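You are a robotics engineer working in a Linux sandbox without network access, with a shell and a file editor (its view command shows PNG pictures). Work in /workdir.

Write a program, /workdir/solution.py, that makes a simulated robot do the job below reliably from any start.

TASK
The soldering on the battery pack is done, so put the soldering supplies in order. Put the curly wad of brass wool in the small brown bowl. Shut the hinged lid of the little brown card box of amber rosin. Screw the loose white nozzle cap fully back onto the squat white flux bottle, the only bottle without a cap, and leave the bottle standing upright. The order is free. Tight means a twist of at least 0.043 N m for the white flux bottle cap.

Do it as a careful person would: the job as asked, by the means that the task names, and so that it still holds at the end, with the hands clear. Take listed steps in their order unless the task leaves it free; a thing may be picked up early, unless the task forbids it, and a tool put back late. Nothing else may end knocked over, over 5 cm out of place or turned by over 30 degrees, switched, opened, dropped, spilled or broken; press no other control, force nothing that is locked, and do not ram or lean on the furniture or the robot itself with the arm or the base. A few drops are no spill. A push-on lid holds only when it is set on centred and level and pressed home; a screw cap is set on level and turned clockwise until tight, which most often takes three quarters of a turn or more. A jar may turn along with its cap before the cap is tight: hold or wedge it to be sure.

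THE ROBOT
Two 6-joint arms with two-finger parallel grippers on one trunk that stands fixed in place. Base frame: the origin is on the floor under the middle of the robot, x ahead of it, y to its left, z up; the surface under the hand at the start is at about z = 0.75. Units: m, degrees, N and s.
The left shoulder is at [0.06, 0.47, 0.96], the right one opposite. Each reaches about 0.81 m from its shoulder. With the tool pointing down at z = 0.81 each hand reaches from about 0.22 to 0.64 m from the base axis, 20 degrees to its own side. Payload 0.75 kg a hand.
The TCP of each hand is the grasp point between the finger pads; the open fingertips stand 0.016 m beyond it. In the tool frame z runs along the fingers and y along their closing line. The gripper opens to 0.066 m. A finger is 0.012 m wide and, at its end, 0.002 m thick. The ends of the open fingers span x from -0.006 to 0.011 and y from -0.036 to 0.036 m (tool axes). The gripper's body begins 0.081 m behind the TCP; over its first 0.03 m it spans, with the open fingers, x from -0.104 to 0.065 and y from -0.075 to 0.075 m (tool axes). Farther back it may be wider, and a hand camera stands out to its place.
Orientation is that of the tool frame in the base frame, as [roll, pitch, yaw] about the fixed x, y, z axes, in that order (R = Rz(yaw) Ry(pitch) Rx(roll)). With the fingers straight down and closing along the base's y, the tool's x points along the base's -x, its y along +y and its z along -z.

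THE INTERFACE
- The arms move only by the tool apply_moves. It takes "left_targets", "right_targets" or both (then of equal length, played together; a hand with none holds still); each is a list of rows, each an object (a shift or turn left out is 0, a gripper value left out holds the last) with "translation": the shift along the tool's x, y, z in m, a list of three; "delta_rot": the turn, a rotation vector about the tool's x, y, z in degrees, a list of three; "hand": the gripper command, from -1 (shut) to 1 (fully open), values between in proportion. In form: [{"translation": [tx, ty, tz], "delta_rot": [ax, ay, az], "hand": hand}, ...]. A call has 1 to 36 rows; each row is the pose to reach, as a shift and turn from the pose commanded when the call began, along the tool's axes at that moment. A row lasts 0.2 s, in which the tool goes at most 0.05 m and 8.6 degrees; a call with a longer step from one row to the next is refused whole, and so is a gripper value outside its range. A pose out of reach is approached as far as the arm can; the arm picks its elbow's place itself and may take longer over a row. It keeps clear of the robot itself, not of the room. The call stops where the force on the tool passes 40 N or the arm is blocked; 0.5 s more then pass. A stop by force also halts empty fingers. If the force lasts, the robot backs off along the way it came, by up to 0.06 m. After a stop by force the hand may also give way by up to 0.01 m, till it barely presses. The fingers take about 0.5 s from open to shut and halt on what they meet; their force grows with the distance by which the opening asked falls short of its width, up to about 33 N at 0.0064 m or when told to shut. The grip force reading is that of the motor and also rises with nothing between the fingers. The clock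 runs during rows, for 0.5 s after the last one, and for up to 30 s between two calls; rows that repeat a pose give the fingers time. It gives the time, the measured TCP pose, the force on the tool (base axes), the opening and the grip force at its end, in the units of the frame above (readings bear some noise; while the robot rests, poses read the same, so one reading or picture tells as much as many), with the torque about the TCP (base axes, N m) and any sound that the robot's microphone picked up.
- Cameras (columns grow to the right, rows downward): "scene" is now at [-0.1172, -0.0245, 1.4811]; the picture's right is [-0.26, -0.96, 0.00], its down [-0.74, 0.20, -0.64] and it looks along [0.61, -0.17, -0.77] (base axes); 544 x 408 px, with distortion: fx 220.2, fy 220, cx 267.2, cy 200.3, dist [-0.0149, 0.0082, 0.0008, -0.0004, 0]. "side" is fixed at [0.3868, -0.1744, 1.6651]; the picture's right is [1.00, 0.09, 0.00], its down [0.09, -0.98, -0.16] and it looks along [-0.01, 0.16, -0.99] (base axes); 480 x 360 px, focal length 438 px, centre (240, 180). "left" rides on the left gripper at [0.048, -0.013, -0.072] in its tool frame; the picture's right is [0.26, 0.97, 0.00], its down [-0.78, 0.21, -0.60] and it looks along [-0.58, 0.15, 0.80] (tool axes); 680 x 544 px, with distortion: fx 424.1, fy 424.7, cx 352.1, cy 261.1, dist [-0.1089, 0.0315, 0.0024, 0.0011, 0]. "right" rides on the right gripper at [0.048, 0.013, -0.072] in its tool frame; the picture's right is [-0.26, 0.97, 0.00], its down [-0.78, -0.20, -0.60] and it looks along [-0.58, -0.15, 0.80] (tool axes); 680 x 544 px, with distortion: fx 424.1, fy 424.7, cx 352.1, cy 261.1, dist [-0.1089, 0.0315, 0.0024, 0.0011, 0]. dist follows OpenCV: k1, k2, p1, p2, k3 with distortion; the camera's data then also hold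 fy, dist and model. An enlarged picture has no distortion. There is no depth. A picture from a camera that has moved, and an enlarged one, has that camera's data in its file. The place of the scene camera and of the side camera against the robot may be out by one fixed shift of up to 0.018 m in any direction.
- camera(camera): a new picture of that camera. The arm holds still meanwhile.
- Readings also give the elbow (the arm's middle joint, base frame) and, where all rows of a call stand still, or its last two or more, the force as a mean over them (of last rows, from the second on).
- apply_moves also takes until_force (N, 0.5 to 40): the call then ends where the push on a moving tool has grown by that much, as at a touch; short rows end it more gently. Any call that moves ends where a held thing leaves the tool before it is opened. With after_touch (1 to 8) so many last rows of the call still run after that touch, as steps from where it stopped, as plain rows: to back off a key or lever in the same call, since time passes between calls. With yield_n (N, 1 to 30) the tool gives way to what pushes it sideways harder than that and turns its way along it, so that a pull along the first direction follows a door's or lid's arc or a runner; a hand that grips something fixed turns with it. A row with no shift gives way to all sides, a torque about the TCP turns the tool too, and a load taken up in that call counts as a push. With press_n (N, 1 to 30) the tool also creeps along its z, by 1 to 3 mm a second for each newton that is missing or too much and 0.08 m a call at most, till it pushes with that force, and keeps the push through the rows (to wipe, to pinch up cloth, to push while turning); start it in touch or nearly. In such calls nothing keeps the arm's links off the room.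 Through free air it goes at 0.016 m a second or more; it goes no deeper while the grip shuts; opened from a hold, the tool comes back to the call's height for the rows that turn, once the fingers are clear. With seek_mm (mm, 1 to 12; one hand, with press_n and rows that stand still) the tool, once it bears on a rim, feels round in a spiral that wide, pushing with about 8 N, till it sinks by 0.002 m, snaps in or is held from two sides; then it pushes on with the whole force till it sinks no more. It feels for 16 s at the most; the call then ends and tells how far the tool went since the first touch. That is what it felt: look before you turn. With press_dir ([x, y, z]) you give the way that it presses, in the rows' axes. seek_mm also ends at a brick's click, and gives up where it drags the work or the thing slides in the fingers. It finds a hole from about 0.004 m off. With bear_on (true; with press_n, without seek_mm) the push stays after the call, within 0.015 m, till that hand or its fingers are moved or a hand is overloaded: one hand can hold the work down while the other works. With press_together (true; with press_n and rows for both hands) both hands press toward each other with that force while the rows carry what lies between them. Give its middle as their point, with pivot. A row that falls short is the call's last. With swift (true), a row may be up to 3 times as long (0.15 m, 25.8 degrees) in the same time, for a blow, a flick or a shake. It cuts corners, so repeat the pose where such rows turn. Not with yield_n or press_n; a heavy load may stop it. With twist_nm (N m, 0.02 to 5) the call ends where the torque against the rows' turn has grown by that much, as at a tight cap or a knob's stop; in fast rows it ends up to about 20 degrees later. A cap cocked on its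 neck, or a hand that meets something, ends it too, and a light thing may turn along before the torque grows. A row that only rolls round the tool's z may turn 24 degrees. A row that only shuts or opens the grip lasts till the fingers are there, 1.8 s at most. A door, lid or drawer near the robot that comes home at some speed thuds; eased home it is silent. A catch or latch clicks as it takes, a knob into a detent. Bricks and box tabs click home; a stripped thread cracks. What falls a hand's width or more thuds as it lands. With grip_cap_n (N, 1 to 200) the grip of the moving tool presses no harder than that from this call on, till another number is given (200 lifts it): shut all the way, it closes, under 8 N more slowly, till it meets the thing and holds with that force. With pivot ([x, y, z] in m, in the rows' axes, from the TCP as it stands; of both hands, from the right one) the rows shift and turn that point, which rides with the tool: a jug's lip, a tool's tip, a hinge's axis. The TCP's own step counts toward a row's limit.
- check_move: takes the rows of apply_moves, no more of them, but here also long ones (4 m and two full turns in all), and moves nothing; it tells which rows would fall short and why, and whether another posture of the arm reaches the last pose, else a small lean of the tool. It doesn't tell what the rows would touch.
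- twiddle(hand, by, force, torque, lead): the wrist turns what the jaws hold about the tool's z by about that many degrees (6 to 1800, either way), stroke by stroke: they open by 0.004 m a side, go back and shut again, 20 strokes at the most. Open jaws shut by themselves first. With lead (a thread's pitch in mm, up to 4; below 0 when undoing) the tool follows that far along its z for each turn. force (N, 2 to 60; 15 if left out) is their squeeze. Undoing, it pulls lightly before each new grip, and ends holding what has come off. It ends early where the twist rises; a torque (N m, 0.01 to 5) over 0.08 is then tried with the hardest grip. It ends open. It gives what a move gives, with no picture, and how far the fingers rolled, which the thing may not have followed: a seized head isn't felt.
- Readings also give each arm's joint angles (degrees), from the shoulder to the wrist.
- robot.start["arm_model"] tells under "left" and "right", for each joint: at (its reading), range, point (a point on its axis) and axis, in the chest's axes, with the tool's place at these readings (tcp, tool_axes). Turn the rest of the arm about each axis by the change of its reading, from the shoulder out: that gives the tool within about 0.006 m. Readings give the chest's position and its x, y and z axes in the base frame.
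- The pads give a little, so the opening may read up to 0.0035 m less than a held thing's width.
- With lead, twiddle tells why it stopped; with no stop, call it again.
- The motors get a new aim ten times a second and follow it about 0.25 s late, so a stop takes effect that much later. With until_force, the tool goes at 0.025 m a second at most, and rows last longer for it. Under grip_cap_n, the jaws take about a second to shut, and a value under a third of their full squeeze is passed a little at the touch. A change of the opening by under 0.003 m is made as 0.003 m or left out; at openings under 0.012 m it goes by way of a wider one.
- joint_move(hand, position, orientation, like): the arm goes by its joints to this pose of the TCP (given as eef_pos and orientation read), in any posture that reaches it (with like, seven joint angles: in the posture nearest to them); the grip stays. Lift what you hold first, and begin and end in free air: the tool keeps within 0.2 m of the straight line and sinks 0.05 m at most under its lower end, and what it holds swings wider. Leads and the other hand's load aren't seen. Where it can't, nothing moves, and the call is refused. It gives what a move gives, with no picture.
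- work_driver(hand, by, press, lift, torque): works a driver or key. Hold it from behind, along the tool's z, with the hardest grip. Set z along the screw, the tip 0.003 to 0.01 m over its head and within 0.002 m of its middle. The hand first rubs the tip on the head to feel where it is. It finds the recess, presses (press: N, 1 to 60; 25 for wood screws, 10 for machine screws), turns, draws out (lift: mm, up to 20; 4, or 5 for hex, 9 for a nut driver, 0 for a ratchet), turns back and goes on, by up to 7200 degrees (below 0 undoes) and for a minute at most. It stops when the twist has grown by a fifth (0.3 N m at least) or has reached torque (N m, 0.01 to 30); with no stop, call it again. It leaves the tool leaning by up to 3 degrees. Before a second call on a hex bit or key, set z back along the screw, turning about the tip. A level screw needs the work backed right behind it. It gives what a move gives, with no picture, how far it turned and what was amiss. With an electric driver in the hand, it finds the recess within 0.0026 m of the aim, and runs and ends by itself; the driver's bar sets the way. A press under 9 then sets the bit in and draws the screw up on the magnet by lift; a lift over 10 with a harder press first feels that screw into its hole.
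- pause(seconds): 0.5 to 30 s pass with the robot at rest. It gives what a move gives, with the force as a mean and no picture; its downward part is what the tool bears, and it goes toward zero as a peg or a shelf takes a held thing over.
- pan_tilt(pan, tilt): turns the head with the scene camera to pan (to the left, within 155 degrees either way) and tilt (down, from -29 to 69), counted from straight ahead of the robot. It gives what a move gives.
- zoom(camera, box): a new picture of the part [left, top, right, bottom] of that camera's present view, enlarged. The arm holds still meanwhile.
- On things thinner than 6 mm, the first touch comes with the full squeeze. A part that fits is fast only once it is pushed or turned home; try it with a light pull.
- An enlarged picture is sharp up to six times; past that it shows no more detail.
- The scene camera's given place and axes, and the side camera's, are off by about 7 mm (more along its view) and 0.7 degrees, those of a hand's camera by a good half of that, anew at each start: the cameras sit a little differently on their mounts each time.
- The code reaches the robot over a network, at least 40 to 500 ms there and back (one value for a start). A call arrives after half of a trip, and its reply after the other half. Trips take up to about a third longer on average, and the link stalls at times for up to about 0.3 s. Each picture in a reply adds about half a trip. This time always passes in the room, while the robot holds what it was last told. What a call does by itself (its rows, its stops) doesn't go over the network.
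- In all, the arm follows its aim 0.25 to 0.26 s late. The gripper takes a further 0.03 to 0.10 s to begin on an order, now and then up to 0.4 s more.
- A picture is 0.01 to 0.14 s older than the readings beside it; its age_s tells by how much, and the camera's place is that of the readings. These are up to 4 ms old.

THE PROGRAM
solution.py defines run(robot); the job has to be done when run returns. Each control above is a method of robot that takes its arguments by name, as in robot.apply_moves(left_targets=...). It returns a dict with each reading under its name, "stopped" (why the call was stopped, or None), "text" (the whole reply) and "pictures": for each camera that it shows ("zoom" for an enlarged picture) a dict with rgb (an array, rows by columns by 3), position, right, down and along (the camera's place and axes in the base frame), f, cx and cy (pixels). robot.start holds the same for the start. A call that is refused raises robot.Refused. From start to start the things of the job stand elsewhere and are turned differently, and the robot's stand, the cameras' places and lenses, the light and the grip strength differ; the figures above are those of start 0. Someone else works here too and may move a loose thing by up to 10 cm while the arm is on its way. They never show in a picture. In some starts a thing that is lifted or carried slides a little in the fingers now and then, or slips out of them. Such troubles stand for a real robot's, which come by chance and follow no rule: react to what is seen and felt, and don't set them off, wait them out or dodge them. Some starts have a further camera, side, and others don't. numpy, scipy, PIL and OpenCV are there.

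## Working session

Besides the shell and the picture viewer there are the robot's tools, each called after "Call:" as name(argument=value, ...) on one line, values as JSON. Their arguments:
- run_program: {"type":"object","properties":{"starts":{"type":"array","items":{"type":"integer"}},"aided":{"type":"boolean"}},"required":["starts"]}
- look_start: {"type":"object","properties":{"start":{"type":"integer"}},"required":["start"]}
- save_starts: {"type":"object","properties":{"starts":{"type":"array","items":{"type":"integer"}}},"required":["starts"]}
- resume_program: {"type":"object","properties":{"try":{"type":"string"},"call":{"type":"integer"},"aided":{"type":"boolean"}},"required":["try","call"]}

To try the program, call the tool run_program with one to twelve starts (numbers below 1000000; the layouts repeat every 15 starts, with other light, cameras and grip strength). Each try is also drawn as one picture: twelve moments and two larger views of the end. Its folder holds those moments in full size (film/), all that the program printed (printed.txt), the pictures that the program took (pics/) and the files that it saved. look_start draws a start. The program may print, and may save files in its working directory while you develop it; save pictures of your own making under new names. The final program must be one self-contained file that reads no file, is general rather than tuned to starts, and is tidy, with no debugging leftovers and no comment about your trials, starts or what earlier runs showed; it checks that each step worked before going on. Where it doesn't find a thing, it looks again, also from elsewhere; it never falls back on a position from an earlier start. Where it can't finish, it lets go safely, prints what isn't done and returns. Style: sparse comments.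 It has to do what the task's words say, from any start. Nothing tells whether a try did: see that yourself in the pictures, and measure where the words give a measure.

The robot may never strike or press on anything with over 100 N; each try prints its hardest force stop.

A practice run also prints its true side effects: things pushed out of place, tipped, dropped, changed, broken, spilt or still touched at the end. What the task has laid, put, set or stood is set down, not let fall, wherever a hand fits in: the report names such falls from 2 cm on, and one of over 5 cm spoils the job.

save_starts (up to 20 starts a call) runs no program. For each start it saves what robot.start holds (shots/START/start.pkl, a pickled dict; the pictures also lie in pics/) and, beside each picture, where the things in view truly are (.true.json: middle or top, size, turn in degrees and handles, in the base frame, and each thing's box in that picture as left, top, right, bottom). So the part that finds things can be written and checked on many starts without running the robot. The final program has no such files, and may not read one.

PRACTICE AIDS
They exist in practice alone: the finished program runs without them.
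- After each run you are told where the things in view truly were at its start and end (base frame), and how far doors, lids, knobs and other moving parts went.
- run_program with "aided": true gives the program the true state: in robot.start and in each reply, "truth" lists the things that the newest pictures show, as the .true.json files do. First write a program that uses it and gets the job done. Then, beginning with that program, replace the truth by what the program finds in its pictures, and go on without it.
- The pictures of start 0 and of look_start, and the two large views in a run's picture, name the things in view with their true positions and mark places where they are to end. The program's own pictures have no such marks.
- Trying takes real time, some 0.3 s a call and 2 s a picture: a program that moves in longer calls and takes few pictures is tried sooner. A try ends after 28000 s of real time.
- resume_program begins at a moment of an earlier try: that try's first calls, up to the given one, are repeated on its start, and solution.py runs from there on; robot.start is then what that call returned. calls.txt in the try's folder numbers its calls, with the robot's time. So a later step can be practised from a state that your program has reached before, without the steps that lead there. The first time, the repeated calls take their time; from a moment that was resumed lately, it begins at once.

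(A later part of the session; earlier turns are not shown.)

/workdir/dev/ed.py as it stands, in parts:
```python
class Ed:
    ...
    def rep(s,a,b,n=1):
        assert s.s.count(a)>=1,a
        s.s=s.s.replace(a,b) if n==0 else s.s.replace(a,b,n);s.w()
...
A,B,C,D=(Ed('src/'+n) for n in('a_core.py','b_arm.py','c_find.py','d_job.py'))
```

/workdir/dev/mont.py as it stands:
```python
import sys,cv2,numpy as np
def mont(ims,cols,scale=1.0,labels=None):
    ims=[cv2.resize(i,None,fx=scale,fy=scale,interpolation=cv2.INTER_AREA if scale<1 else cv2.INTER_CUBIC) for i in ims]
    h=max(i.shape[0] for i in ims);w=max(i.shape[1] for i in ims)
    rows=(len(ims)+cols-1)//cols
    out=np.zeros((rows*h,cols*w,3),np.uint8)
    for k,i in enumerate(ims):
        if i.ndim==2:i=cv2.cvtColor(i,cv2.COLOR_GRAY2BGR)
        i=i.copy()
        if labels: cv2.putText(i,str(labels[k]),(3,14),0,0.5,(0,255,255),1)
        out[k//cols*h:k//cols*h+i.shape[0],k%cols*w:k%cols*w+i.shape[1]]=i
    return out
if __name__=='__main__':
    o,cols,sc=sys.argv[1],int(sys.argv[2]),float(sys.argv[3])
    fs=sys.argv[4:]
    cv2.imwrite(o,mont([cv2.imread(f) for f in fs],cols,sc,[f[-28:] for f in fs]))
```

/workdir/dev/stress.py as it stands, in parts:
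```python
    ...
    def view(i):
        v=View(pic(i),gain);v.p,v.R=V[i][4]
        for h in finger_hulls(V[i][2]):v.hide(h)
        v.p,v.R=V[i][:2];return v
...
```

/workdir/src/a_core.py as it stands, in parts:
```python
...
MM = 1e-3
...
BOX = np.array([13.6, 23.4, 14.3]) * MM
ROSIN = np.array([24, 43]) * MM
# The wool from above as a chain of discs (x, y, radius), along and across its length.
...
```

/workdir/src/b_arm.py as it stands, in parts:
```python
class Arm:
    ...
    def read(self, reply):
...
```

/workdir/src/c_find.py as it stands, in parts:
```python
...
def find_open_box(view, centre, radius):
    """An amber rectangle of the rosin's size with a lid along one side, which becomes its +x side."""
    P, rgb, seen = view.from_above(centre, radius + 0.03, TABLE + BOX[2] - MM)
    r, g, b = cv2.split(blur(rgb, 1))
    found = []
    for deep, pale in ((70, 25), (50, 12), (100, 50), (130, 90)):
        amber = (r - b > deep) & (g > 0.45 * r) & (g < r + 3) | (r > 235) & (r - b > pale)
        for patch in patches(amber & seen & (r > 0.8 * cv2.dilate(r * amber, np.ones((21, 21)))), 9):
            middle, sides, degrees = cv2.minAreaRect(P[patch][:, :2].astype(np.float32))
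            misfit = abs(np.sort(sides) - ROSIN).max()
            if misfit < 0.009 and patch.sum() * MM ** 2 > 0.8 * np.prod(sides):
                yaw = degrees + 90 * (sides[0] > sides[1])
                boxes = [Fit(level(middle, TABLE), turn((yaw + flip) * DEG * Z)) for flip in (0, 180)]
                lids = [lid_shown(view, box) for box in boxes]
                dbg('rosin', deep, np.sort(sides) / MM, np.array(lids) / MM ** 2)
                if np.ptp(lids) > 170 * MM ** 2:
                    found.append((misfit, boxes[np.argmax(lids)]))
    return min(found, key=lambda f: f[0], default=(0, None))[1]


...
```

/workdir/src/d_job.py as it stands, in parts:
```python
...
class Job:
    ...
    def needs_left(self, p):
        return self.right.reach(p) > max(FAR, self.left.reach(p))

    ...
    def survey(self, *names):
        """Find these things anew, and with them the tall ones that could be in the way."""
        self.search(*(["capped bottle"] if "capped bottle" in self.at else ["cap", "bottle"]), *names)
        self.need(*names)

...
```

```bash
cd /workdir; cat src/d_job.py
```

```text
PAD = np.array([1.0, 0, 12.5]) * MM  # where a thing is gripped, in the tool frame
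NEAR = 0.555  # how far from the shoulder the tool can point straight down
FAR = 0.715  # how far it can work on the bench when it leans
REMOTE = 0.728  # beyond this it gets at a bottle only by the neck
STROKE = 160  # degrees of wrist roll to either side
ABOVE = (NECK + 0.012) * Z
# What the hand keeps off, as upright cylinders (radius, height).
BULK = {"bottle": [(0.025, 0.055), (0.009, 0.07)], "cap": [(0.011, 0.014), (0.004, 0.036)],
        "capped bottle": [(0.025, 0.055), (0.011, 0.098)], "fallen cap": [(0.036, 0.025)],
        "bowl": [(0.046, 0.027)], "wool": [(0.035, 0.017)], "box": [(0.033, 0.042)]}
# The height of the grip, the thing's width there and the opening before it.
GRIP = {"bottle": (0.034, 0.049, JAW), "cap": (0.007, 0.021, 0.04), "capped bottle": (HOME + 0.008, 0.021, 0.04),
        "fallen cap": (0.007, 0.021, 0.034), "wool": (0.007, 0.024, 0.044), "neck": (0.064, 0.016, 0.05)}
PROFILE = {"bottle": BOTTLE, "cap": CAP, "capped bottle": capped(HOME), "fallen cap": CAP}
BENCH = [np.array([x, y, TABLE]) for x in (0.5, 0.65, 0.35) for y in (-0.1, 0.05, -0.25)]


def short_of(value, bad, good):
    return max(0.0, (good - value) / (good - bad)) ** 2 + 20 * (value < bad)


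def stroke(way, side, width, R):
    """The tool poses that take the fingertip on that side along a way."""
    tip = R @ (0.003, np.sign(R[:, 1] @ side) * width / 2, TIP)
    return [(p - tip, R) for p in way]


class Job:
    def __init__(self, robot):
        self.robot = robot
        self.left, self.right = Arm(robot, "left"), Arm(robot, "right")
        self.arm = self.left
        self.at, self.axis = {}, {}
        self.curls = self.box = None
        self.held = self.hold = None
        self.lags = []
        self.tucks = 0

    def use(self, arm):
        """Put the other arm away and go on with this one."""
        if arm is not self.arm:
            self.park()
            self.arm = arm
        if not arm.mount:
            self.calibrate()

    def calibrate(self):
        """Gauge the camera on the fingers, held up against the wall, and the joints on the upright bottle."""
        arm = self.arm
        for waist in (8, 20, -4, 32) if arm is self.right else (40, 52, 28):
            arm.jump(np.radians([waist, 40, 45, 0, 25, 0]))
            arm.find_mount()
            if arm.mount:
                break
        else:
            raise Trouble("the hand camera does not show the fingers")
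        self.survey()
        name = "bottle" if "bottle" in self.at else "capped bottle"
        for slant in (0, 60) if name in self.at else ():
            self.sight(name, self.watch(self.at[name] + 0.03 * Z, 0.2, slant), 0.06)

    def needs_left(self, p):
        return self.right.reach(p) > max(FAR, self.left.reach(p))

    # Moving

    def gap(self, P, skip=()):
        gaps = [np.hypot(np.maximum(norm((P - p)[..., :2]) - r, 0), np.maximum(P[..., 2] - p[2] - h, 0)).min()
                for name, p in self.at.items() if name not in (self.held, *skip) for r, h in BULK[name]]
        return min(gaps, default=1.0)

    def load(self):
        """Points around the held thing, in the tool frame."""
        if not self.held:
            return np.zeros((0, 3))
        ring = np.array([heading(a) for a in np.arange(24) * np.pi / 12]) * BULK[self.held][0][0]
        return self.hold.p + np.vstack([ring, ring / 2]) @ self.hold.R.T

    def strain(self, poses, width, skip=()):
        """How badly a chain of tool poses suits the arm and the things that stand about."""
        arm = self.arm
        if max(norm(p - 0.2 * R[:, 2] - arm.shoulder) for p, R in poses) > 0.6:
            return np.inf
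        try:
            q = arm.posture(*poses[0])
            path = np.array([q, *arm.line(poses[1:], 0.02, q)])
        except Trouble:
            return np.inf
        poses = [arm.pose(q) for q in path]
        fingers, body, load = (np.vstack([P @ R.T + p for p, R in poses])
                               for P in (*hand_points(width, arm.mirror), self.load()))
        elbow, wrist, stop = (40, 7, 1) if self.held else (42, 12, 2)
        return (3 * short_of(path[:, 2].min() / DEG, elbow, 58) + short_of(path[:, 4].min() / DEG, wrist, 28)
                + short_of(np.minimum(path - arm.limits[:, 0], arm.limits[:, 1] - path).min() / DEG, stop, 15)
                + short_of(self.gap(np.vstack([fingers, body, load]), skip), 0.003, 0.02)
                + short_of(body[:, 2].min() - TABLE, 0.015, 0.05))

    def stretch(self, goal, tilt):
        """How badly a lean of the hand, which it keeps while it carries, reaches the goal."""
        return 3 * short_of(NEAR + 0.2 * np.sin(tilt * DEG) - self.arm.reach(goal), -0.015, 0.005)

    def best(self, options, width, skip=()):
        """The poses of the easiest of some (cost, poses) options."""
        least, choice = 20.0, None
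        for cost, poses in sorted(options, key=lambda o: o[0]):
            if cost < least:
                cost += self.strain(poses, width, skip)
                if cost < least:
                    least, choice = cost, poses
        if choice is None:
            raise Trouble("there is no free way")
        dbg('best', least, self.arm.posture(*choice[0]) / DEG)
        return choice

    def strokes(self, way, side, width):
        """The options for a stroke with the fingers' flat faces toward that side."""
        options = []
        for tilt, swing, roll in product(range(5, 61, 5), range(-60, 61, 15), range(-170, 181, 10)):
            R = self.arm.facing(way[-1], tilt, swing, roll)
            askew = np.arccos(min(1, abs(R[:, 1] @ side))) / DEG
            if askew < 45:
                # The gripper's long side is better kept to the right, away from the lamp.
                options.append((tilt / 80 + (askew / 20) ** 2 + 0.5 * (R[1, 0] < 0), stroke(way, side, width, R)))
        return options

    def follow(self, path, **options):
        stop = self.arm.track(path, **options)
        if stop:
            raise Trouble("the arm stopped: " + stop)

    def go(self, *poses, step=0.015, **options):
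        self.follow(self.arm.line(poses, step), **options)

    def raised(self, p, R):
        rise = max(0.0, TABLE + 0.12 - (np.vstack(hand_points(JAW, self.arm.mirror)) @ R.T + p)[:, 2].min())
        return p + rise * (Z - 0.2 * self.arm.outward(p)), R

    def travel(self, p, R, width=None):
        """Go to a pose over the top of everything."""
        arm = self.arm
        self.go(self.raised(*arm.pose()), step=0.02)
        if arm.adrift:
            a, A = arm.pose()
            arm.jump(arm.posture(*self.raised(a + 0.04 * Z - 0.02 * arm.outward(a), A)))
        q = arm.posture(*self.raised(p, R))
        across = np.linspace(arm.q, q, int(abs((q - arm.q) * (2, 2, 1.5, 1, 1, 1)).max() / (7 * DEG)) + 2)[1:]
        self.follow([*across, *arm.line([(p, R)], 0.02, q)], width=width)

    def withdraw(self, distance):
        a, A = self.arm.pose()
        self.go((a + distance * unit(Z - 2 * A[:, 2]), A), step=0.01)

    # Looking

    def viewing(self, c, R, distance):
        """The tool pose from which the camera sees c between the fingertips."""
        eye = self.arm.mount[0]
        return c - R @ (eye + unit(PAD - eye) * distance), R

    def watch(self, c, distance, slant=25):
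        """Take a picture of c, from about slant degrees off the vertical."""
        arm, options = self.arm, []
        for tilt, (swing, roll), back in product(range(0, 60, 9), ((0, 0), (25, 165)), (0, 0.05, 0.1)):
            R = arm.facing(c, tilt, swing, roll)
            cost = abs(angle(R @ (arm.mount[0] - PAD), Z) / DEG - slant) / 40 + back * 5 + roll / 600
            options.append((cost, [self.viewing(c, R, distance + back)]))
        self.travel(*self.best(options, JAW)[0], JAW)
        return arm.look()

    def sight_body(self, name, view, centre, radius):
        arm, profile = self.arm, PROFILE[name]
        fit = find_standing(view, profile, centre, radius, 2 if arm.taught else 6)
        if not fit or name == "cap" and radius > 0.05 and fit.score < 0.87 and find_fallen_cap(
                view, fit.p, 0.02, least=max(0.9, fit.score + 0.1)):
            return None
        arm.learn(fit_body(view, profile, fit.p, fit.R, [0.03] * 3 + [0.2, 0.2, 0.01], 5))
        seen = (fit.p - view.p) @ view.R
        arm.place(view)
        dbg('body', fit.score, fit.shown, fit.p[2] / MM)
        return level(fit_body(view, profile, level(view.p + view.R @ seen, TABLE), np.eye(3),
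                              [0.02, 0.02, MM, 0.01, 0.01, 0.01], 8).p, TABLE)

    def over_bowl(self, p):
        return "bowl" in self.at and bool(norm(level(p - self.at["bowl"])) < 0.045)

    def sight_wool(self, view, centre, radius):
        for floor in (TABLE, TABLE + 0.011):
            curls = find_wool(view, centre, radius, floor + 0.008)
            if curls is None:
                return None
            p = level(cv2.minEnclosingCircle(curls[:, :2].astype(np.float32))[0], floor)
            self.curls = curls - p
            if not self.over_bowl(p):
                break
        return p

    def sight(self, name, view, radius=0.03, centre=None):
        """Note where the picture shows a thing, if it does."""
        centre, p = self.at[name] if centre is None else centre, None
        if name == "bowl":
            p = find_bowl(view, centre, radius)
        elif name == "wool":
            p = self.sight_wool(view, centre, radius)
        elif name == "box":
            box = find_open_box(view, centre, radius)
            if box:
                p, self.box = box.p, box
        elif name == "fallen cap":
            fit = find_fallen_cap(view, centre, radius, self.axis[name] if radius < 0.05 else None)
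            if fit:
                dbg('lying', fit.score, fit.axis)
                p, self.axis[name] = fit.p, fit.axis
        else:
            p = self.sight_body(name, view, centre, radius)
        dbg('sight', name, radius, p is not None and p / MM, p is not None and (p - centre)[:2] / MM, T(name))
        if p is not None:
            self.at[name] = p
        return p is not None

    def search(self, *names):
        """Look for things where they were last seen, then all over the bench; forget those not found."""
        last = [(self.at[name], [name]) for name in names if name in self.at]
        missing = list(names)
        for slant, (c, wanted) in [*product((25, 0), last), *product((25, 0), product(BENCH, [names]))]:
            if set(wanted) & set(missing):
                view = self.watch(c, 0.33, slant)
                missing = [name for name in missing if not self.sight(name, view, 0.22, c)]
        for name in missing:
            self.at.pop(name, None)

    def need(self, *names):
        for name in names:
            if name not in self.at:
                raise Trouble(f"the {name} is nowhere to be seen")

    def survey(self, *names):
        """Find these things anew, and with them the tall ones that could be in the way."""
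        self.search(*(["capped bottle"] if "capped bottle" in self.at else ["cap", "bottle"]), *names)
        self.need(*names)

    def shifted(self, name, view):
        """How far a thing is from where it was; without bound if the arm had to go and look for it."""
        was = self.at[name]
        if self.sight(name, view) or self.sight(name, view, 0.13):
            return norm(self.at[name] - was)
        if self.held:
            raise Trouble(f"the {name} is not where it was")
        self.search(name)
        self.need(name)
        return np.inf

    # Picking and placing

    def clasp(self, name, slack, part=None):
        arm, (_, size, width) = self.arm, GRIP[part or name]
        arm.grip(0, 14)
        st(arm, 'clasp')
        if abs(arm.width - size) > slack:
            arm.grip(width)
            return False
        a, A = arm.pose()
        self.held, self.hold = name, Fit((self.at[name] - a) @ A, A.T @ align(Z, self.axis.get(name, Z)))
        return True

    def take(self, name, stances, part=None):
        """Grip the bottle or the cap in the easiest of some (cost, tilt, swing, roll) stances."""
        arm, (height, _, width) = self.arm, GRIP[part or name]
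        back = PROFILE[name][-1, 1] - height + 0.02

        def grasp(R, behind=0.0, above=0.0):
            return self.at[name] + height * self.axis.get(name, Z) - R @ (PAD + behind * Z) + above * Z, R

        self.need(name)
        for attempt in range(6):
            options = []
            for cost, *stance in stances:
                R = arm.facing(self.at[name], *stance)
                whim = 0.15 * max(0, attempt - 1) * np.random.rand()  # later attempts come from other sides
                options.append((cost + whim, [grasp(R, back), grasp(R), grasp(R, above=0.02)]))
            p, R = self.best(options, width, [name])[0]
            self.travel(p, R, width)
            if self.shifted(name, arm.look()) > 0.015:
                continue
            self.go(grasp(R, 0.7 * back), grasp(R, above=0.004), step=0.008)
            if self.shifted(name, arm.look()) > 0.005:
                continue
            arm.settle(*grasp(R), 2 * MM if name == "bottle" else MM)
            dbg('settled', (arm.pose()[0] - grasp(R)[0]) / MM)
            if self.shifted(name, arm.look()) > 0.003:
                continue
            if self.clasp(name, 0.004, part):
                self.hold.p[1] = 0
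                return
        raise Trouble(f"the {name} could not be gripped")

    def check_hold(self):
        """See how the bottle or the cap sits in the fingers now, and tell how clearly."""
        view, (a, A) = self.arm.look(), self.arm.pose()
        fits = [fit_body(view, PROFILE[self.held], a + A @ self.hold.p - slid * MM * Z, A @ self.hold.R,
                         np.r_[0.2 * MM, 0.05 * MM, 0.2 * MM, 0.003, 0.008, 0.001] * reach, reach, A, either)
                for slid, (reach, either) in product((0, 3, 7, 12), ((5, 5), (12, 12), (25, 3)))]
        fit = max(fits, key=lambda f: f.score)
        dbg('hold', (fit.p - a) @ A / MM, fit.axis @ A / DEG, fit.score, T(self.held))
        if fit.score > 0.6:
            self.hold = Fit((fit.p - a) @ A, A.T @ fit.R)
        return fit.score

    def holding_at(self, p, R):
        """The tool pose near R that has the held thing upright with its foot at p."""
        R = align(R @ self.hold.axis, Z) @ R
        return p - R @ self.hold.p, R

    def swung(self, goal, spin):
        """The turn about the vertical with which the hand reaches over to goal."""
        return turn_of(align(self.arm.outward(self.arm.pose()[0]), self.arm.outward(goal))) + spin * DEG * Z

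    def carry_high(self, goal):
        A = self.arm.pose()[1]
        options = [(abs(spin) / 200, [self.holding_at(goal, turn(self.swung(goal, spin)) @ A)])
                   for spin in range(-90, 91, 15)]
        self.travel(*self.best(options, self.arm.width)[0])
< truncated lines 324-399 >
            options = []
            for cost, R in leans + [(8 + 3 * arm.outward(goal) @ R @ self.hold.axis, R) for R in spins]:
                p = goal + rest_height(CAP, R @ self.hold.axis) * Z - R @ self.hold.p
                options.append((cost, [(p + 0.02 * Z, R), (p, R)]))
            above, down = self.best(options, arm.width)
            self.travel(*above)
            self.go(down, step=0.004)
            dbg('stand', down[1] @ self.hold.axis, arm.look() and T('cap'))
            self.release(GRIP["cap"][2])
            self.withdraw(CAP[-1, 1])
            if self.sight("cap", self.watch(goal, 0.22), 0.05):
                return
            self.at["fallen cap"] = self.at.pop("cap")
        raise Trouble("the cap cannot be stood up")

    def far(self, name):
        return self.right.reach(self.at[name]) > NEAR

    def remote(self, name):
        return name == "bottle" and self.arm.reach(self.at[name]) > REMOTE

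    def bring_within(self, name, reach):
        goal = self.spot_for(name, self.at[name], reach)
        if self.remote(name):
            part, stances = "neck", product(range(45, 76, 3), range(-20, 21, 2), (0, 180))
        else:
            part, stances = None, product(range(0, 61, 3), range(-60, 61, 15), (0, 180))
        self.take(name, [(tilt / 80 + abs(swing) / 300 + roll / 600 + self.stretch(goal, tilt), tilt, swing, roll)
                         for tilt, swing, roll in stances], part)
        self.carry_low(goal + 0.012 * Z)
        self.put(goal)
        if self.shifted(name, self.arm.look()) > 0.02:
            raise Trouble(f"the {name} does not stand where it was put")

    def bring_near(self, name):
        """Stand a thing where the right hand can point straight down on it."""
        self.need(name)
        if self.needs_left(self.at[name]):
            self.use(self.left)
            self.need(name)
            self.bring_within(name, FAR - 0.02)
            self.use(self.right)
            self.survey()
            self.need(name)
        if self.remote(name):
            self.bring_within(name, FAR)
        if self.far(name):
            self.bring_within(name, NEAR)

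    # The wool

    def pinch(self, R):
        """Where a tool of this orientation straddles the wool's middle, and the opening that it needs."""
        across = unit(level(R[:, 1]))
        along = np.cross(Z, across)
        s, t = self.curls @ along, self.curls @ across
        strip = t[abs(s - s.mean()) < 0.006]
        middle = self.at["wool"] + s.mean() * along + (strip.min() + strip.max()) / 2 * across
        width = np.ptp(strip) + 0.011
        tips = np.array([(x, y, TIP) for x in (-0.002, 0.008) for y in (-width / 2, width / 2)])
        return level(middle - R @ (0.003, 0, 0.012), middle[2] + MM - (tips @ R[2]).min()), width

    def take_wool(self):
        arm, rolls = self.arm, (0, 25, -25, 50, -50, 155, -155, 180)
        for _ in range(6):
            options = []
            for tilt, swing, roll in product(range(0, 50, 6), range(-75, 76, 15), rolls):
                R = arm.facing(self.at["wool"], tilt, swing, roll)
                g, width = self.pinch(R)
                cost = 100 * width + 5 * abs(R[2, 1]) + tilt / 60 + self.stretch(self.at["bowl"], tilt)
                options.append((cost, [self.viewing(self.at["wool"], R, 0.19), (g - 0.04 * R[:, 2], R), (g, R)]))
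            above, R = self.best(options, GRIP["wool"][2], ["wool"])[0]
            self.travel(above, R, JAW)
            if self.shifted("wool", arm.look()) > 0.015:
                continue
            g, width = self.pinch(R)
            self.go((g - 0.04 * R[:, 2], R), (g + 0.004 * Z, R), step=0.008,
                    width=np.clip(width, 0.036, GRIP["wool"][2]))
            arm.settle(g, R, MM, 2)
            dbg('settled', (arm.pose()[0] - g) / MM, width / MM, arm.look() and T('wool'))
            if self.clasp("wool", 0.0085):
                return
        raise Trouble("the wool could not be gripped")

    def lower_wool(self):
        arm = self.arm
        for _ in range(5):
            self.carry_high(self.at["bowl"] + 0.045 * Z)
            R = arm.pose()[1]
            if self.shifted("bowl", arm.look()) < 0.015:
                self.go(self.holding_at(self.at["bowl"] + 0.033 * Z, R), step=0.006)
                if self.shifted("bowl", arm.look()) < 0.005:
                    break
        else:
            raise Trouble("the bowl does not stay put")
        arm.settle(*self.holding_at(self.at["bowl"] + 0.03 * Z, R), 2 * MM, 3)
        self.go(self.holding_at(self.at["bowl"] + 0.013 * Z, R), step=0.004)
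        st(arm, 'wool down'); dbg(arm.look() and T('wool'), T('bowl'))
        self.release(arm.width + 0.016)
        self.withdraw(0.05)

    def overhang(self):
        """The points of the wool that stick out of the bowl, counted from the bowl's middle."""
        for slant in (0, 25):
            view = self.watch(self.at["bowl"], 0.24, slant)
            if (self.sight("bowl", view, 0.12) and self.sight("wool", view, 0.04, self.at["bowl"])
                    and self.over_bowl(self.at["wool"])):
                off = (self.curls + self.at["wool"] - self.at["bowl"]) * (1, 1, 0)
                dbg('in bowl', (self.at["wool"] - self.at["bowl"]) / MM, norm(off).max() / MM, (norm(off) > 0.046).sum(), T('wool'), T('bowl'))
                return off[norm(off) > BULK["bowl"][0][0]]
        raise Trouble("it is not seen in the bowl")

    def tuck_in(self, overhang):
        """Push the end of the wool that lies on the rim inward with the shut fingers."""
        out = unit(overhang[norm(overhang) > norm(overhang).max() - 0.006].mean(0))
        behind = norm(overhang).max() + 0.016
        way = [self.at["bowl"] + r * out + z * Z
               for r, z in ((behind, 0.06), (behind, 0.031), (0.036, 0.031), (0.044, 0.06))]
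        poses = self.best(self.strokes(way, out, 0), 0, ["bowl", "wool"])
        self.travel(*poses[0], 0)
        self.go(poses[1], step=0.006)
        self.arm.settle(*poses[1], MM, 3)
        st(self.arm, 'tuck'); dbg((self.arm.pose()[0] - poses[1][0]) / MM)
        self.go(*poses[2:], step=0.004)

    def stow_wool(self):
        self.survey("bowl", "wool")
        if not self.over_bowl(self.at["wool"]):
            self.take_wool()
            self.lower_wool()
        while len(overhang := self.overhang()) > 0.01 * (1 + self.tucks) * len(self.curls):
            if self.tucks >= 4:
                raise Trouble("one end stays on the rim")
            self.tucks += 1
            self.tuck_in(overhang)

    # The rosin box

    def sweep_lid(self):
        """Draw one fingertip along the lid's arc from behind, and press the lid down."""
        arm, width = self.arm, 0.024
        arc = np.array([(0.033, 0, 0.06), (0.033, 0, 0.033), lid_point(90 * DEG, 0.02),
                        *(lid_point(a * DEG, 0.02, 0.002) for a in (70, 50, 30, 15, 0))])
        options = self.strokes(self.box.p + arc @ self.box.R.T, self.box.R[:, 0], width)
        above, R = self.best(options, width, ["box", "wool"])[0]
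        self.travel(above + self.box.R @ (-0.025, 0, 0.025), R, JAW)
        view = arm.look()
        if angle(view.p - self.box.p, Z) < 25 * DEG:
            self.sight("box", view)
        poses = stroke(self.box.p + arc @ self.box.R.T, self.box.R[:, 0], width, R)
        self.go(poses[0], step=0.008, width=width)
        self.go(*poses[1:], step=0.004)
        arm.play([arm.q + arm.bearing(3)] * 3)
        st(arm, 'lid'); dbg('LID', (arm.pose()[0] - poses[-1][0]) / MM, R[2, 0])
        p = arm.pose()[0]
        self.go((p + 0.03 * Z, R), step=0.008)
        return p[2] - poses[-1][0][2] < 0.006

    def shut_box(self):
        self.survey(*([] if self.box else ["box"]))
        pressed = False
        for _ in range(5):
            if self.needs_left(self.box.p):
                self.use(self.left)
            view = self.watch(self.box.p, 0.22, 0)
            if not self.sight("box", view, 0.1, self.box.p):
                if not label_shown(view, self.box):
                    self.survey("box")
                    continue
                if pressed:
                    dbg('SHUT', T('lid'), T('box'))
                    return
            pressed = self.sweep_lid()
        raise Trouble("the lid does not stay shut")

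    # The cap

    def look_past_cap(self):
        view = self.arm.look()
        a, A = self.arm.pose()
        view.hide(outline(CAP + (MM, 0), a + A @ self.hold.p, A @ self.hold.R, view.p, MM)[0])
        return view

    def gauge_cap(self, R):
        """Measure the cap's hold beside the bottle's neck, against a ground that shows it well."""
        scores = []
        for aside in ((-0.022, 0, 0), (0.02, 0.055, 0), (0.02, -0.055, 0)):
            self.go(self.holding_at(self.at["bottle"] + ABOVE + R @ aside, R), step=0.01)
            scores.append(self.check_hold())
            if scores[-1] > 0.85:
                break
        if max(scores) < 0.6 or angle(self.hold.axis, -Z) > 3.5 * DEG or abs(self.hold.p[0] - PAD[0]) > 0.003:
            raise Trouble("the cap sits askew in the fingers")

    def seat_cap(self):
        """Set the cap on the neck, so that it sinks down to the thread."""
        arm = self.arm
        self.take("cap", [(abs(roll + 90) / 600, 0, 0, roll) for roll in range(-150, 151, 15)])
        arm.grip(0)
        R = arm.facing(self.at["bottle"], roll=-STROKE)
        self.travel(*self.holding_at(self.at["bottle"] + ABOVE - 0.022 * R[:, 0], R))
        for k in range(10):
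            self.gauge_cap(R)
            for over, slack in ((ABOVE, 0.02), ((NECK + 0.005) * Z, 0.005)):
                self.go(self.holding_at(self.at["bottle"] + over, R), step=0.004)
                if self.shifted("bottle", self.look_past_cap()) > slack:
                    raise Trouble("the bottle has moved")
            mouth = self.at["bottle"] + (NECK + 0.0025) * Z + (k > 2) * MM * heading(2.4 * k - 3)
            arm.settle(*self.holding_at(mouth, R), 0.5 * MM, 12)
            dbg('hover', (arm.pose()[0] - self.holding_at(self.at["bottle"] + NECK * Z, R)[0]) / MM, arm.look() and T('cap'), T('bottle'))
            # The last stretch is made with the shoulder alone, so that friction holds the other joints still.
            rise = np.eye(6)[1] / arm.forward(arm.q)[2][2, 1]
            self.follow([arm.q - depth * rise for depth in (0.004, 0.008, 0.012)])
            a, A = arm.pose()
            dbg('seat', (a + A @ self.hold.p - self.at['bottle']) / MM, arm.look() and T('cap'), T('bottle')); st(arm, 'st')
            if (a + A @ self.hold.p)[2] < TABLE + (NECK + SEATED) / 2:
                self.at["capped bottle"] = self.at.pop("bottle")
                del self.at["cap"]
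                self.held, self.lags = "capped bottle", []
                return
            self.go(self.holding_at(self.at["bottle"] + ABOVE, R), step=0.004)
        raise Trouble("the cap does not go onto the neck")

    def screw_cap(self):
        """Turn the cap clockwise for one stroke, wedging the bottle on the bench; tell whether it is tight."""
        arm, base = self.arm, self.arm.q
        while arm.q[5] < (STROKE - 10) * DEG:
            aim = base + arm.bearing(np.clip(len(self.lags) - 7, 8, 21))
            aim[5] = arm.q[5] + 20 * DEG
            stop = arm.play([aim])
            ss(arm)
            if stop:
                raise Trouble("the arm stopped: " + stop)
            # The wrist trails its aim in proportion to the twist; the first, free turns show its own friction.
            self.lags.append(aim[5] - arm.q[5])
            twist = (np.median(self.lags[-5:]) - np.mean(self.lags[:8])) * arm.STIFFNESS[5]
            if len(self.lags) > 10 and twist > 1.8 * TIGHT:
                dbg('lags', np.array(self.lags) / DEG)
                return True
        return False

    def cap_height(self):
        """How high on the bottle the cap's rim is; without bound if the neck is bare."""
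        name = "bottle" if "bottle" in self.at else "capped bottle"
        view = self.watch(self.at[name] + 0.05 * Z, 0.2, 55)
        if self.shifted(name, view) > 0.02:
            raise Trouble("the bottle has moved")
        p = self.at.pop(name)
        shapes = {np.inf: BOTTLE, **{rim: capped(rim) for rim in np.arange(HOME - MM, NECK - MM / 2, MM)}}
        rim = max(shapes, key=lambda rim: fit_body(view, shapes[rim], p, np.eye(3), [0.003] * 3 + [0.01] * 3).support)
        dbg('END', rim / MM, T('cap'), T('bottle'))
        self.at["bottle" if rim > NECK else "capped bottle"] = p
        return rim

    def cap_bottle(self):
        self.survey()
        if "capped bottle" in self.at and self.far("capped bottle"):
            self.at["bottle"] = self.at.pop("capped bottle")
        if "capped bottle" not in self.at:
            self.bring_near("bottle")
        if "cap" in self.at or self.cap_height() > NECK:
            if "cap" not in self.at:
                self.stand_cap()
            self.bring_near("cap")
            self.seat_cap()
        for _ in range(3):
            if not self.held:
                self.take("capped bottle", [(0, 0, 0, -STROKE)])
            tight = self.screw_cap()
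            self.release(GRIP["cap"][2])
            self.withdraw(0.045)
            if tight and self.cap_height() < (HOME + SEATED) / 2:
                return
        raise Trouble("the cap does not come tight")

    def let_go(self):
        """Put back what is still in the hand, open it and lift it clear."""
        arm = self.arm
        with suppress(Trouble, self.robot.Refused):
            arm.play([arm.aim] * 3)
            st(arm, 'letgo')
            if self.held in ("bottle", "cap", "wool") and arm.width > 0.004:
                home = self.at[self.held]
                (self.carry_high if self.held == "wool" else self.carry_low)(home + 0.012 * Z)
                self.put(home)
        self.held = None
        with suppress(Trouble, self.robot.Refused):
            arm.grip(min(JAW, arm.width + 0.02))
            self.go(self.raised(*arm.pose()))

    def park(self):
        rest = self.arm.shoulder + (0.21, 0.2 * self.arm.mirror, 0.14)
        self.travel(rest, self.arm.facing(rest))


def run(robot):
    job = Job(robot)
    todo = {job.stow_wool: "the wool is not in the bowl", job.shut_box: "the rosin box is not shut",
            job.cap_bottle: "the flux bottle is not capped"}
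    reasons = {}
    for _, step, _ in product(range(3), list(todo), range(3)):
        if step in todo:
            dbg('STEP', step.__name__)
            try:
                job.use(job.right)
                step()
                del todo[step]
            except (Trouble, robot.Refused) as trouble:
                dbg('TROUBLE', trouble)
                reasons[step] = trouble
                job.let_go()
    with suppress(Trouble, robot.Refused):
        job.park()
    for step, what in todo.items():
        print(f"Not done: {what} ({reasons[step]}).")
```

```bash
cd /workdir; sed -n 320,402p src/d_job.py; cat dev/ed.py; diff dev/src_bak_049/c_find.py src/c_find.py; cat dev/final.py
```

```text
        A = self.arm.pose()[1]
        options = [(abs(spin) / 200, [self.holding_at(goal, turn(self.swung(goal, spin)) @ A)])
                   for spin in range(-90, 91, 15)]
        self.travel(*self.best(options, self.arm.width)[0])

    def carry_low(self, goal):
        """Take the held thing to goal, around what stands in the way if that can be done."""
        a, A = self.arm.pose()
        p = a + A @ self.hold.p
        aside = unit(np.cross(Z, goal - p))
        options = []
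        for lift, detour, spin in product((0.015, 0.05, 0.085), (0, -0.04, 0.04, -0.08, 0.08), range(-90, 91, 15)):
            start, end = level(p, TABLE + lift), level(goal, TABLE + lift)
            way = start, (start + end) / 2 + detour * aside, end
            poses = [self.holding_at(c, turn(k / 2 * self.swung(goal, spin)) @ A) for k, c in enumerate(way)]
            options.append((20 * lift + 4 * abs(detour) + abs(spin) / 200, poses))
        poses = self.best(options, self.arm.width)
        self.go(poses[0], step=0.008)
        self.go(*poses[1:], self.holding_at(goal, poses[-1][1]))

    def release(self, width):
        a, A = self.arm.pose()
        self.at[self.held] = level(a + A @ self.hold.p, TABLE)
        self.held = None
        self.arm.grip(width)

    def put(self, goal):
        arm, name = self.arm, self.held
        if name in PROFILE:
            self.check_hold()
        R = arm.pose()[1]
        self.go(self.holding_at(goal + 0.008 * Z, R), self.holding_at(goal - 0.002 * Z, R), step=0.004)
        st(arm, 'down')
        self.release(GRIP[name][2])
        self.withdraw(BULK[name][-1][1])

    def spot_for(self, name, origin, reach=NEAR):
        """A clear, dark place on the bench within that reach of the right arm and of the one at work."""
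        c = level(self.right.shoulder, TABLE) + (reach - 0.04) * self.right.outward(origin)
        view = self.watch(c, 0.33)
        P, room = free_room(view, c, 0.16)
        others = self.at.keys() - {name, "fallen " + name}
        for other in others:
            room = np.minimum(room, norm(P - self.at[other]) - BULK[other][0][0])
        beyond = np.maximum(self.right.reach(P), self.arm.reach(P)) - reach
        cost = (norm(P - origin) + 3 * abs(beyond + 0.04) + 50 * np.maximum(beyond + 0.008, 0)
                + 20 * np.maximum(BULK[name][0][0] + 0.02 - room, 0)
                + sample(blur(view.white, 20), view.project(P)) / 600)
        for other in others & PROFILE.keys():
            cost += 5 * np.maximum(0.09 - norm(P - self.at[other]), 0)
        best = np.unravel_index(cost.argmin(), cost.shape)
        dbg('spot', P[best] / MM, room[best] / MM)
        if room[best] < BULK[name][0][0]:
            raise Trouble(f"there is no room for the {name}")
        return P[best]

    def take_fallen_cap(self):
        """Grip the cap across its axis, with the hand leaning toward its nozzle as far as may be."""
        axis, stances = self.axis["fallen cap"], []
        for tilt, swing in product(range(0, 46, 5), range(-90, 91, 10)):
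            R = self.arm.facing(self.at["fallen cap"], tilt, swing)
            x, y, z = axis @ R
            sideways = abs(unit(np.cross(axis, R[:, 2]))[2])
            if sideways < 0.3:
                roll = np.arctan2(y, x) / DEG
                stances += [(6 + 8 * z + 4 * sideways, tilt, swing, roll + flip) for flip in (0, 180)]
        self.take("fallen cap", stances)

    def stand_cap(self):
        """Set the fallen cap on its rim, or else lay it so that the next grip can."""
        arm = self.arm
        for _ in range(3):
            self.search("fallen cap")
            self.need("fallen cap")
            goal = self.spot_for("cap", self.at["fallen cap"])
            self.take_fallen_cap()
            self.held, self.at["cap"] = "cap", self.at.pop("fallen cap")
            leans = [arm.facing(goal, *stance) for stance in product(range(15, 56, 4), range(-60, 61, 15), (0, 180))]
            leans = [(4 * angle(R @ self.hold.axis, Z), R) for R in leans if angle(R @ self.hold.axis, Z) < 36 * DEG]
            spins = [turn(spin * DEG * Z) @ arm.pose()[1] for spin in range(0, 360, 15)]
            options = []
            for cost, R in leans + [(8 + 3 * arm.outward(goal) @ R @ self.hold.axis, R) for R in spins]:
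                p = goal + rest_height(CAP, R @ self.hold.axis) * Z - R @ self.hold.p
class Ed:
    def __init__(s,f):s.f=f;s.s=open(f).read()
    def rep(s,a,b,n=1):
        assert s.s.count(a)>=1,a
        s.s=s.s.replace(a,b) if n==0 else s.s.replace(a,b,n);s.w()
    def between(s,a,b,new):
        i=s.s.index(a);j=s.s.index(b,i+1) if b else len(s.s);s.s=s.s[:i]+new+s.s[j:];s.w()
    def w(s):open(s.f,'w').write(s.s)
A,B,C,D=(Ed('src/'+n) for n in('a_core.py','b_arm.py','c_find.py','d_job.py'))
87d86
<     amber = (r - b > 70) & (g > 0.45 * r) & (g < r) | (r > 0.95 * view.rgb[..., 0].max()) & (r - b > 25)
89,97c88,100
<     for patch in patches(amber & seen & (r > 0.8 * cv2.dilate(r * amber, np.ones((21, 21)))), 9):
<         middle, sides, degrees = cv2.minAreaRect(P[patch][:, :2].astype(np.float32))
<         if 0.016 < min(sides) < 0.031 and 0.033 < max(sides) < 0.052 and patch.sum() * MM ** 2 > 0.8 * np.prod(sides):
<             yaw = degrees + 90 * (sides[0] > sides[1])
<             a, b = (Fit(level(middle, TABLE), turn((yaw + flip) * DEG * Z)) for flip in (0, 180))
<             lead = lid_shown(view, a) - lid_shown(view, b)
<             found += [(lead, a), (-lead, b)]
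<     lead, box = max(found, key=lambda f: f[0], default=(0, None))
<     return box if lead > 170 * MM ** 2 else None
---
>     for deep, pale in ((70, 25), (50, 12), (100, 50), (130, 90)):
>         amber = (r - b > deep) & (g > 0.45 * r) & (g < r + 3) | (r > 235) & (r - b > pale)
>         for patch in patches(amber & seen & (r > 0.8 * cv2.dilate(r * amber, np.ones((21, 21)))), 9):
>             middle, sides, degrees = cv2.minAreaRect(P[patch][:, :2].astype(np.float32))
>             misfit = abs(np.sort(sides) - ROSIN).max()
>             if misfit < 0.009 and patch.sum() * MM ** 2 > 0.8 * np.prod(sides):
>                 yaw = degrees + 90 * (sides[0] > sides[1])
>                 boxes = [Fit(level(middle, TABLE), turn((yaw + flip) * DEG * Z)) for flip in (0, 180)]
>                 lids = [lid_shown(view, box) for box in boxes]
>                 dbg('rosin', deep, np.sort(sides) / MM, np.array(lids) / MM ** 2)
>                 if np.ptp(lids) > 170 * MM ** 2:
>                     found.append((misfit, boxes[np.argmax(lids)]))
>     return min(found, key=lambda f: f[0], default=(0, None))[1]
import glob,re
s=''.join(open(f).read() for f in sorted(glob.glob('src/*.py')))
s=''.join(l for l in s.splitlines(True) if not re.match(r'\s*(dbg|st|ss|save)\(',l))
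s=re.sub(r'\n{4,}','\n\n\n',s)
assert not re.search(r'\b(dbg|st|ss|save|T)\(',s)
open('solution.py','w').write(s);compile(s,'solution.py','exec');print(len(s.splitlines()),'lines; longest',max(map(len,s.splitlines())))
```

```bash
cd /workdir; python3 - <<'E'
exec(open('dev/ed.py').read())
C.rep("""    found = []
    for deep, pale""","""    glare, found = r > 0.95 * view.rgb[..., 0].max(), []
    for deep, pale""")
C.rep("| (r > 235) & (r - b > pale)","| glare & (r - b > pale)")
A.rep("ROSIN = np.array([24, 43]) * MM","ROSIN = np.array([23, 42]) * MM")
D.rep("""        for _ in range(5):
            if self.needs_left(self.box.p):""","""        for attempt in range(6):
            if self.needs_left(self.box.p):""")
D.rep("""                    self.survey("box")
                    continue
                if pressed:
""","""                    self.survey("box")
                    if attempt % 2 == 0:
                        continue
                elif pressed:
""")
E
cat dev/lib.py | head -30; time N=box V=1 python3 dev/stress.py none cyan warm bright pale dark
```

```text
import pickle,sys,time,glob
sys.path.insert(0,'dev')
from mont import mont
for _f in sorted(glob.glob('src/*.py')): exec(compile(open(_f).read(),_f,'exec'))
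np.set_printoptions(precision=2,suppress=True,linewidth=200)
def load(n=None):
    d=sorted(glob.glob(f'runs/*{n or ""}*'))[-1];return pickle.load(open(d+'/log.pkl','rb'))
class Fake:
    def __init__(s,L):s.start=L[0][2]
def pics(L,ids=None):
    o=[(i,list(r['pictures'].values())[0]['rgb'][...,::-1]) for i,(n,kw,r) in enumerate(L) if n in('camera','zoom') and 'pictures' in r and (ids is None or i in ids)]
    return [a[1] for a in o],[a[0] for a in o]
def views(n,ids=None):
    d=sorted(glob.glob(f'runs/*{n}'))[-1];L=pickle.load(open(d+'/log.pkl','rb'));V=pickle.load(open(d+'/views.pkl','rb'));tr={}
    for i,(nm,kw,r) in enumerate(L):
        for t in r.get('truth',[]):tr[t['name']]=t
        if i in V and V[i][4] and nm=='camera' and (ids is None or i in ids):
            pic=r['pictures']['right'];v=View(pic);v.p,v.R=V[i][4]
            for h in finger_hulls(V[i][2]):v.hide(h)
            v.p,v.R=V[i][:2];v.tool=V[i][3];v.bgr=pic['rgb'][...,::-1].copy();v.truth=dict(tr);v.tag=f"{d.split('/')[1].replace('_start','.')}:{i}";yield v
def draw(v,P,col=(0,255,0)):
    for u in v.project(P):cv2.circle(v.bgr,tuple(np.clip(u+.5,-9,999).astype(int).tolist()),0,col,-1)
def crop(v,c,half,size=200):
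    u=v.project(c);h=half/v.pixel(c);k=size/2/h
    return cv2.warpAffine(v.bgr,np.array([[k,0,size/2-k*u[0]],[0,k,size/2-k*u[1]]]),(size,size))
def runs(pat):return [d[5:] for d in sorted(glob.glob('runs/'+pat))]
dbg=lambda *a:None
none box0.03:23/0/0 box0.1:24/0/0 box0.22:24/0/0 shut:24/0/0
[]
cyan box0.03:23/0/0 box0.1:24/0/0 box0.22:24/0/0 shut:24/0/0
[]
warm box0.03:23/0/0 box0.1:24/0/0 box0.22:22/2/0 shut:24/0/0
[('box0.22', 'miss', '028_start137:57:0'), ('box0.22', 'miss', '028_start139:57:0')]
bright box0.03:19/4/0 box0.1:20/3/1 box0.22:18/3/3 shut:22/2/0
[('box0.22', 'miss', '028_start137:57:0'), ('box0.1', 'miss', '028_start137:60:0'), ('box0.03', 'miss', '028_start137:63:0'), ('box0.22', 'OFF', '028_start139:57:1000'), ('box0.1', 'miss', '028_start139:60:0'), ('box0.03', 'miss', '028_start139:63:0'), ('box0.22', 'OFF', '028_start140:61:1000'), ('box0.22', 'miss', '028_start141:58:0'), ('box0.22', 'OFF', '028_start144:59:1000'), ('box0.1', 'OFF', '028_start144:62:1000'), ('box0.03', 'miss', '028_start144:65:0'), ('shut', 'miss', '028_start144:73'), ('box0.22', 'miss', '030_start157:75:0'), ('box0.1', 'miss', '030_start157:79:0'), ('box0.03', 'miss', '030_start157:82:0'), ('shut', 'miss', '030_start157:90')]
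pale box0.03:23/0/0 box0.1:24/0/0 box0.22:21/3/0 shut:24/0/0
[('box0.22', 'miss', '028_start137:57:0'), ('box0.22', 'miss', '028_start139:57:0'), ('box0.22', 'miss', '028_start142:58:0')]
dark box0.03:23/0/0 box0.1:24/0/0 box0.22:24/0/0 shut:24/0/0
[]
real	0m30.224s
user	0m51.834s
sys	0m6.805s
```

```bash
cd /workdir; time N='bowl wool' V=1 python3 dev/stress.py none cyan warm dark bright;  time N='bottle cap' V=1 python3 dev/stress.py none cyan warm; python3 dev/final.py; grep -n "def shut_box" -A22 solution.py
```

```text
none bowl0.03:48/0/0 bowl0.12:24/0/0 bowl0.22:24/0/0 wool0.03:24/0/0 wool0.04:24/0/0 wool0.22:24/0/0
[]
cyan bowl0.03:48/0/0 bowl0.12:24/0/0 bowl0.22:24/0/0 wool0.03:24/0/0 wool0.04:24/0/0 wool0.22:24/0/0
[]
warm bowl0.03:48/0/0 bowl0.12:24/0/0 bowl0.22:24/0/0 wool0.03:24/0/0 wool0.04:24/0/0 wool0.22:24/0/0
[]
dark bowl0.03:48/0/0 bowl0.12:24/0/0 bowl0.22:24/0/0 wool0.03:24/0/0 wool0.04:24/0/0 wool0.22:23/1/0
[('wool0.22', 'miss', '030_start155:22:0')]
bright bowl0.03:48/0/0 bowl0.12:24/0/0 bowl0.22:24/0/0 wool0.03:24/0/0 wool0.04:23/0/1 wool0.22:23/1/0
[('wool0.22', 'miss', '030_start148:23:0'), ('wool0.04', 'OFF', '030_start157:46:11')]
none bottle0.03:149/0/0 bottle0.06:48/0/0 bottle0.22:97/0/0 cap0.03:168/0/0 cap0.22:97/0/0
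[]
cyan bottle0.03:149/0/0 bottle0.06:48/0/0 bottle0.22:97/0/0 cap0.03:168/0/0 cap0.22:97/0/0
[]
warm bottle0.03:149/0/0 bottle0.06:48/0/0 bottle0.22:97/0/0 cap0.03:168/0/0 cap0.22:97/0/0
[]
1370 lines; longest 118
1222:    def shut_box(self):
1223-        self.survey(*([] if self.box else ["box"]))
1224-        pressed = False
1225-        for attempt in range(6):
1226-            if self.needs_left(self.box.p):
1227-                self.use(self.left)
1228-            view = self.watch(self.box.p, 0.22, 0)
1229-            if not self.sight("box", view, 0.1, self.box.p):
1230-                if not label_shown(view, self.box):
1231-                    self.survey("box")
1232-                    if attempt % 2 == 0:
1233-                        continue
1234-                elif pressed:
1235-                    return
1236-            pressed = self.sweep_lid()
1237-        raise Trouble("the lid does not stay shut")
1238-
1239-    # The cap
1240-
1241-    def look_past_cap(self):
1242-        view = self.arm.look()
1243-        a, A = self.arm.pose()
1244-        view.hide(outline(CAP + (MM, 0), a + A @ self.hold.p, A @ self.hold.R, view.p, MM)[0])
real	0m50.164s
user	1m32.376s
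sys	0m6.103s

real	2m16.238s
user	4m24.679s
sys	0m2.526s
```

Call:
run_program(starts=[267])

```text
start 267: the program ran to its end; ended at 315 s after 197 calls; force stops 0; side effects: none; picture: runs/051_start267/film.png
truly, at the start (base frame, m): brass wool wad middle [0.434, -0.117, 0.758], turned -90.0 degrees; brown scrap bowl middle [0.546, -0.28, 0.764], turned 163.0 degrees; rosin box lid middle [0.469, 0.02, 0.779], turned to 110.0 degrees (shut 0.0, open 140.0); white flux bottle middle [0.512, -0.072, 0.785], turned -4.0 degrees; work lamp head middle [0.512, 0.193, 0.919], turned to -0.0 degrees (shut -35.0, open 35.0); red balance wire middle [0.281, 0.081, 0.798]; yellow balance wire middle [0.278, 0.09, 0.795]; iron switch middle [0.304, -0.165, 0.773], turned to -12.0 degrees (shut -12.0, open 12.0); grey power lead middle [0.359, 0.141, 0.779]; bare battery pack middle [0.297, 0.074, 0.773], turned -106.0 degrees; solder wire middle [0.413, 0.142, 0.78]; red power lead middle [0.225, 0.062, 0.79]; combination pliers middle [0.352, -0.301, 0.758], turned -90.0 degrees; soldering iron middle [0.328, -0.117, 0.76], turned -118.0 degrees; pliers handle middle [0.324, -0.323, 0.758], turned to 0.0 degrees (shut 0.0, open 32.0); solder spool middle [0.425, 0.14, 0.763], turned -90.0 degrees
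truly, at the end (base frame, m): brass wool wad middle [0.553, -0.278, 0.77], turned -120.0 degrees; brown scrap bowl middle [0.55, -0.279, 0.764], turned 164.0 degrees; rosin box lid middle [0.447, 0.02, 0.765], turned to -0.0 degrees (shut 0.0, open 140.0); white flux bottle middle [0.449, -0.131, 0.785], turned -132.0 degrees; work lamp head middle [0.512, 0.193, 0.919], turned to -0.0 degrees (shut -35.0, open 35.0); iron switch middle [0.304, -0.165, 0.773], turned to -12.0 degrees (shut -12.0, open 12.0); combination pliers middle [0.352, -0.301, 0.758], turned -90.0 degrees; pliers handle middle [0.324, -0.323, 0.758], turned to 0.0 degrees (shut 0.0, open 32.0); test bulb middle [0.471, 0.454, 0.876], turned -88.0 degrees; direct socket middle [0.414, 0.382, 0.805], turned -88.0 degrees; grey spare knob middle [0.366, 0.39, 0.785], turned to -0.0 degrees (shut -135.0, open 135.0); white flux bottle cap middle [0.449, -0.131, 0.827], turned -138.0 degrees; yellow balance wire middle [0.278, 0.09, 0.795]; red balance wire middle [0.281, 0.081, 0.798]; steel tweezers middle [0.287, 0.201, 0.754], turned -69.0 degrees; tweezers leg middle [0.287, 0.187, 0.754], turned to -0.0 degrees (shut 0.0, open 5.0)
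truly, parts that move: rosin box lid turns from 0 (shut) to 140 (open) degrees: 110 at the start, -0 to 110 on the way, -0 at the end; work lamp head turns from -35 (shut) to 35 (open) degrees: -0 at the start, -0 to -0 on the way, -0 at the end; iron switch turns from -12 (shut) to 12 (open) degrees: -12 at the start, -12 to -12 on the way, -12 at the end; pliers handle turns from 0 (shut) to 32 (open) degrees: 0 at the start, 0 to 0 on the way, 0 at the end; grey spare knob turns from -135 (shut) to 135 (open) degrees: -0 at the start, -0 to -0 on the way, -0 at the end; tweezers leg turns from 0 (shut) to 5 (open) degrees: -0 at the start, -0 to -0 on the way, -0 at the end; glue gun trigger turns from 0 (shut) to 20 (open) degrees: -0 at the start, -0 to -0 on the way, -0 at the end
```

```bash
cd /workdir; cp solution.py solution_051.py; cp -r src dev/src_bak_051; cat runs/051_start267/printed.txt
```

```text
(no output)
```

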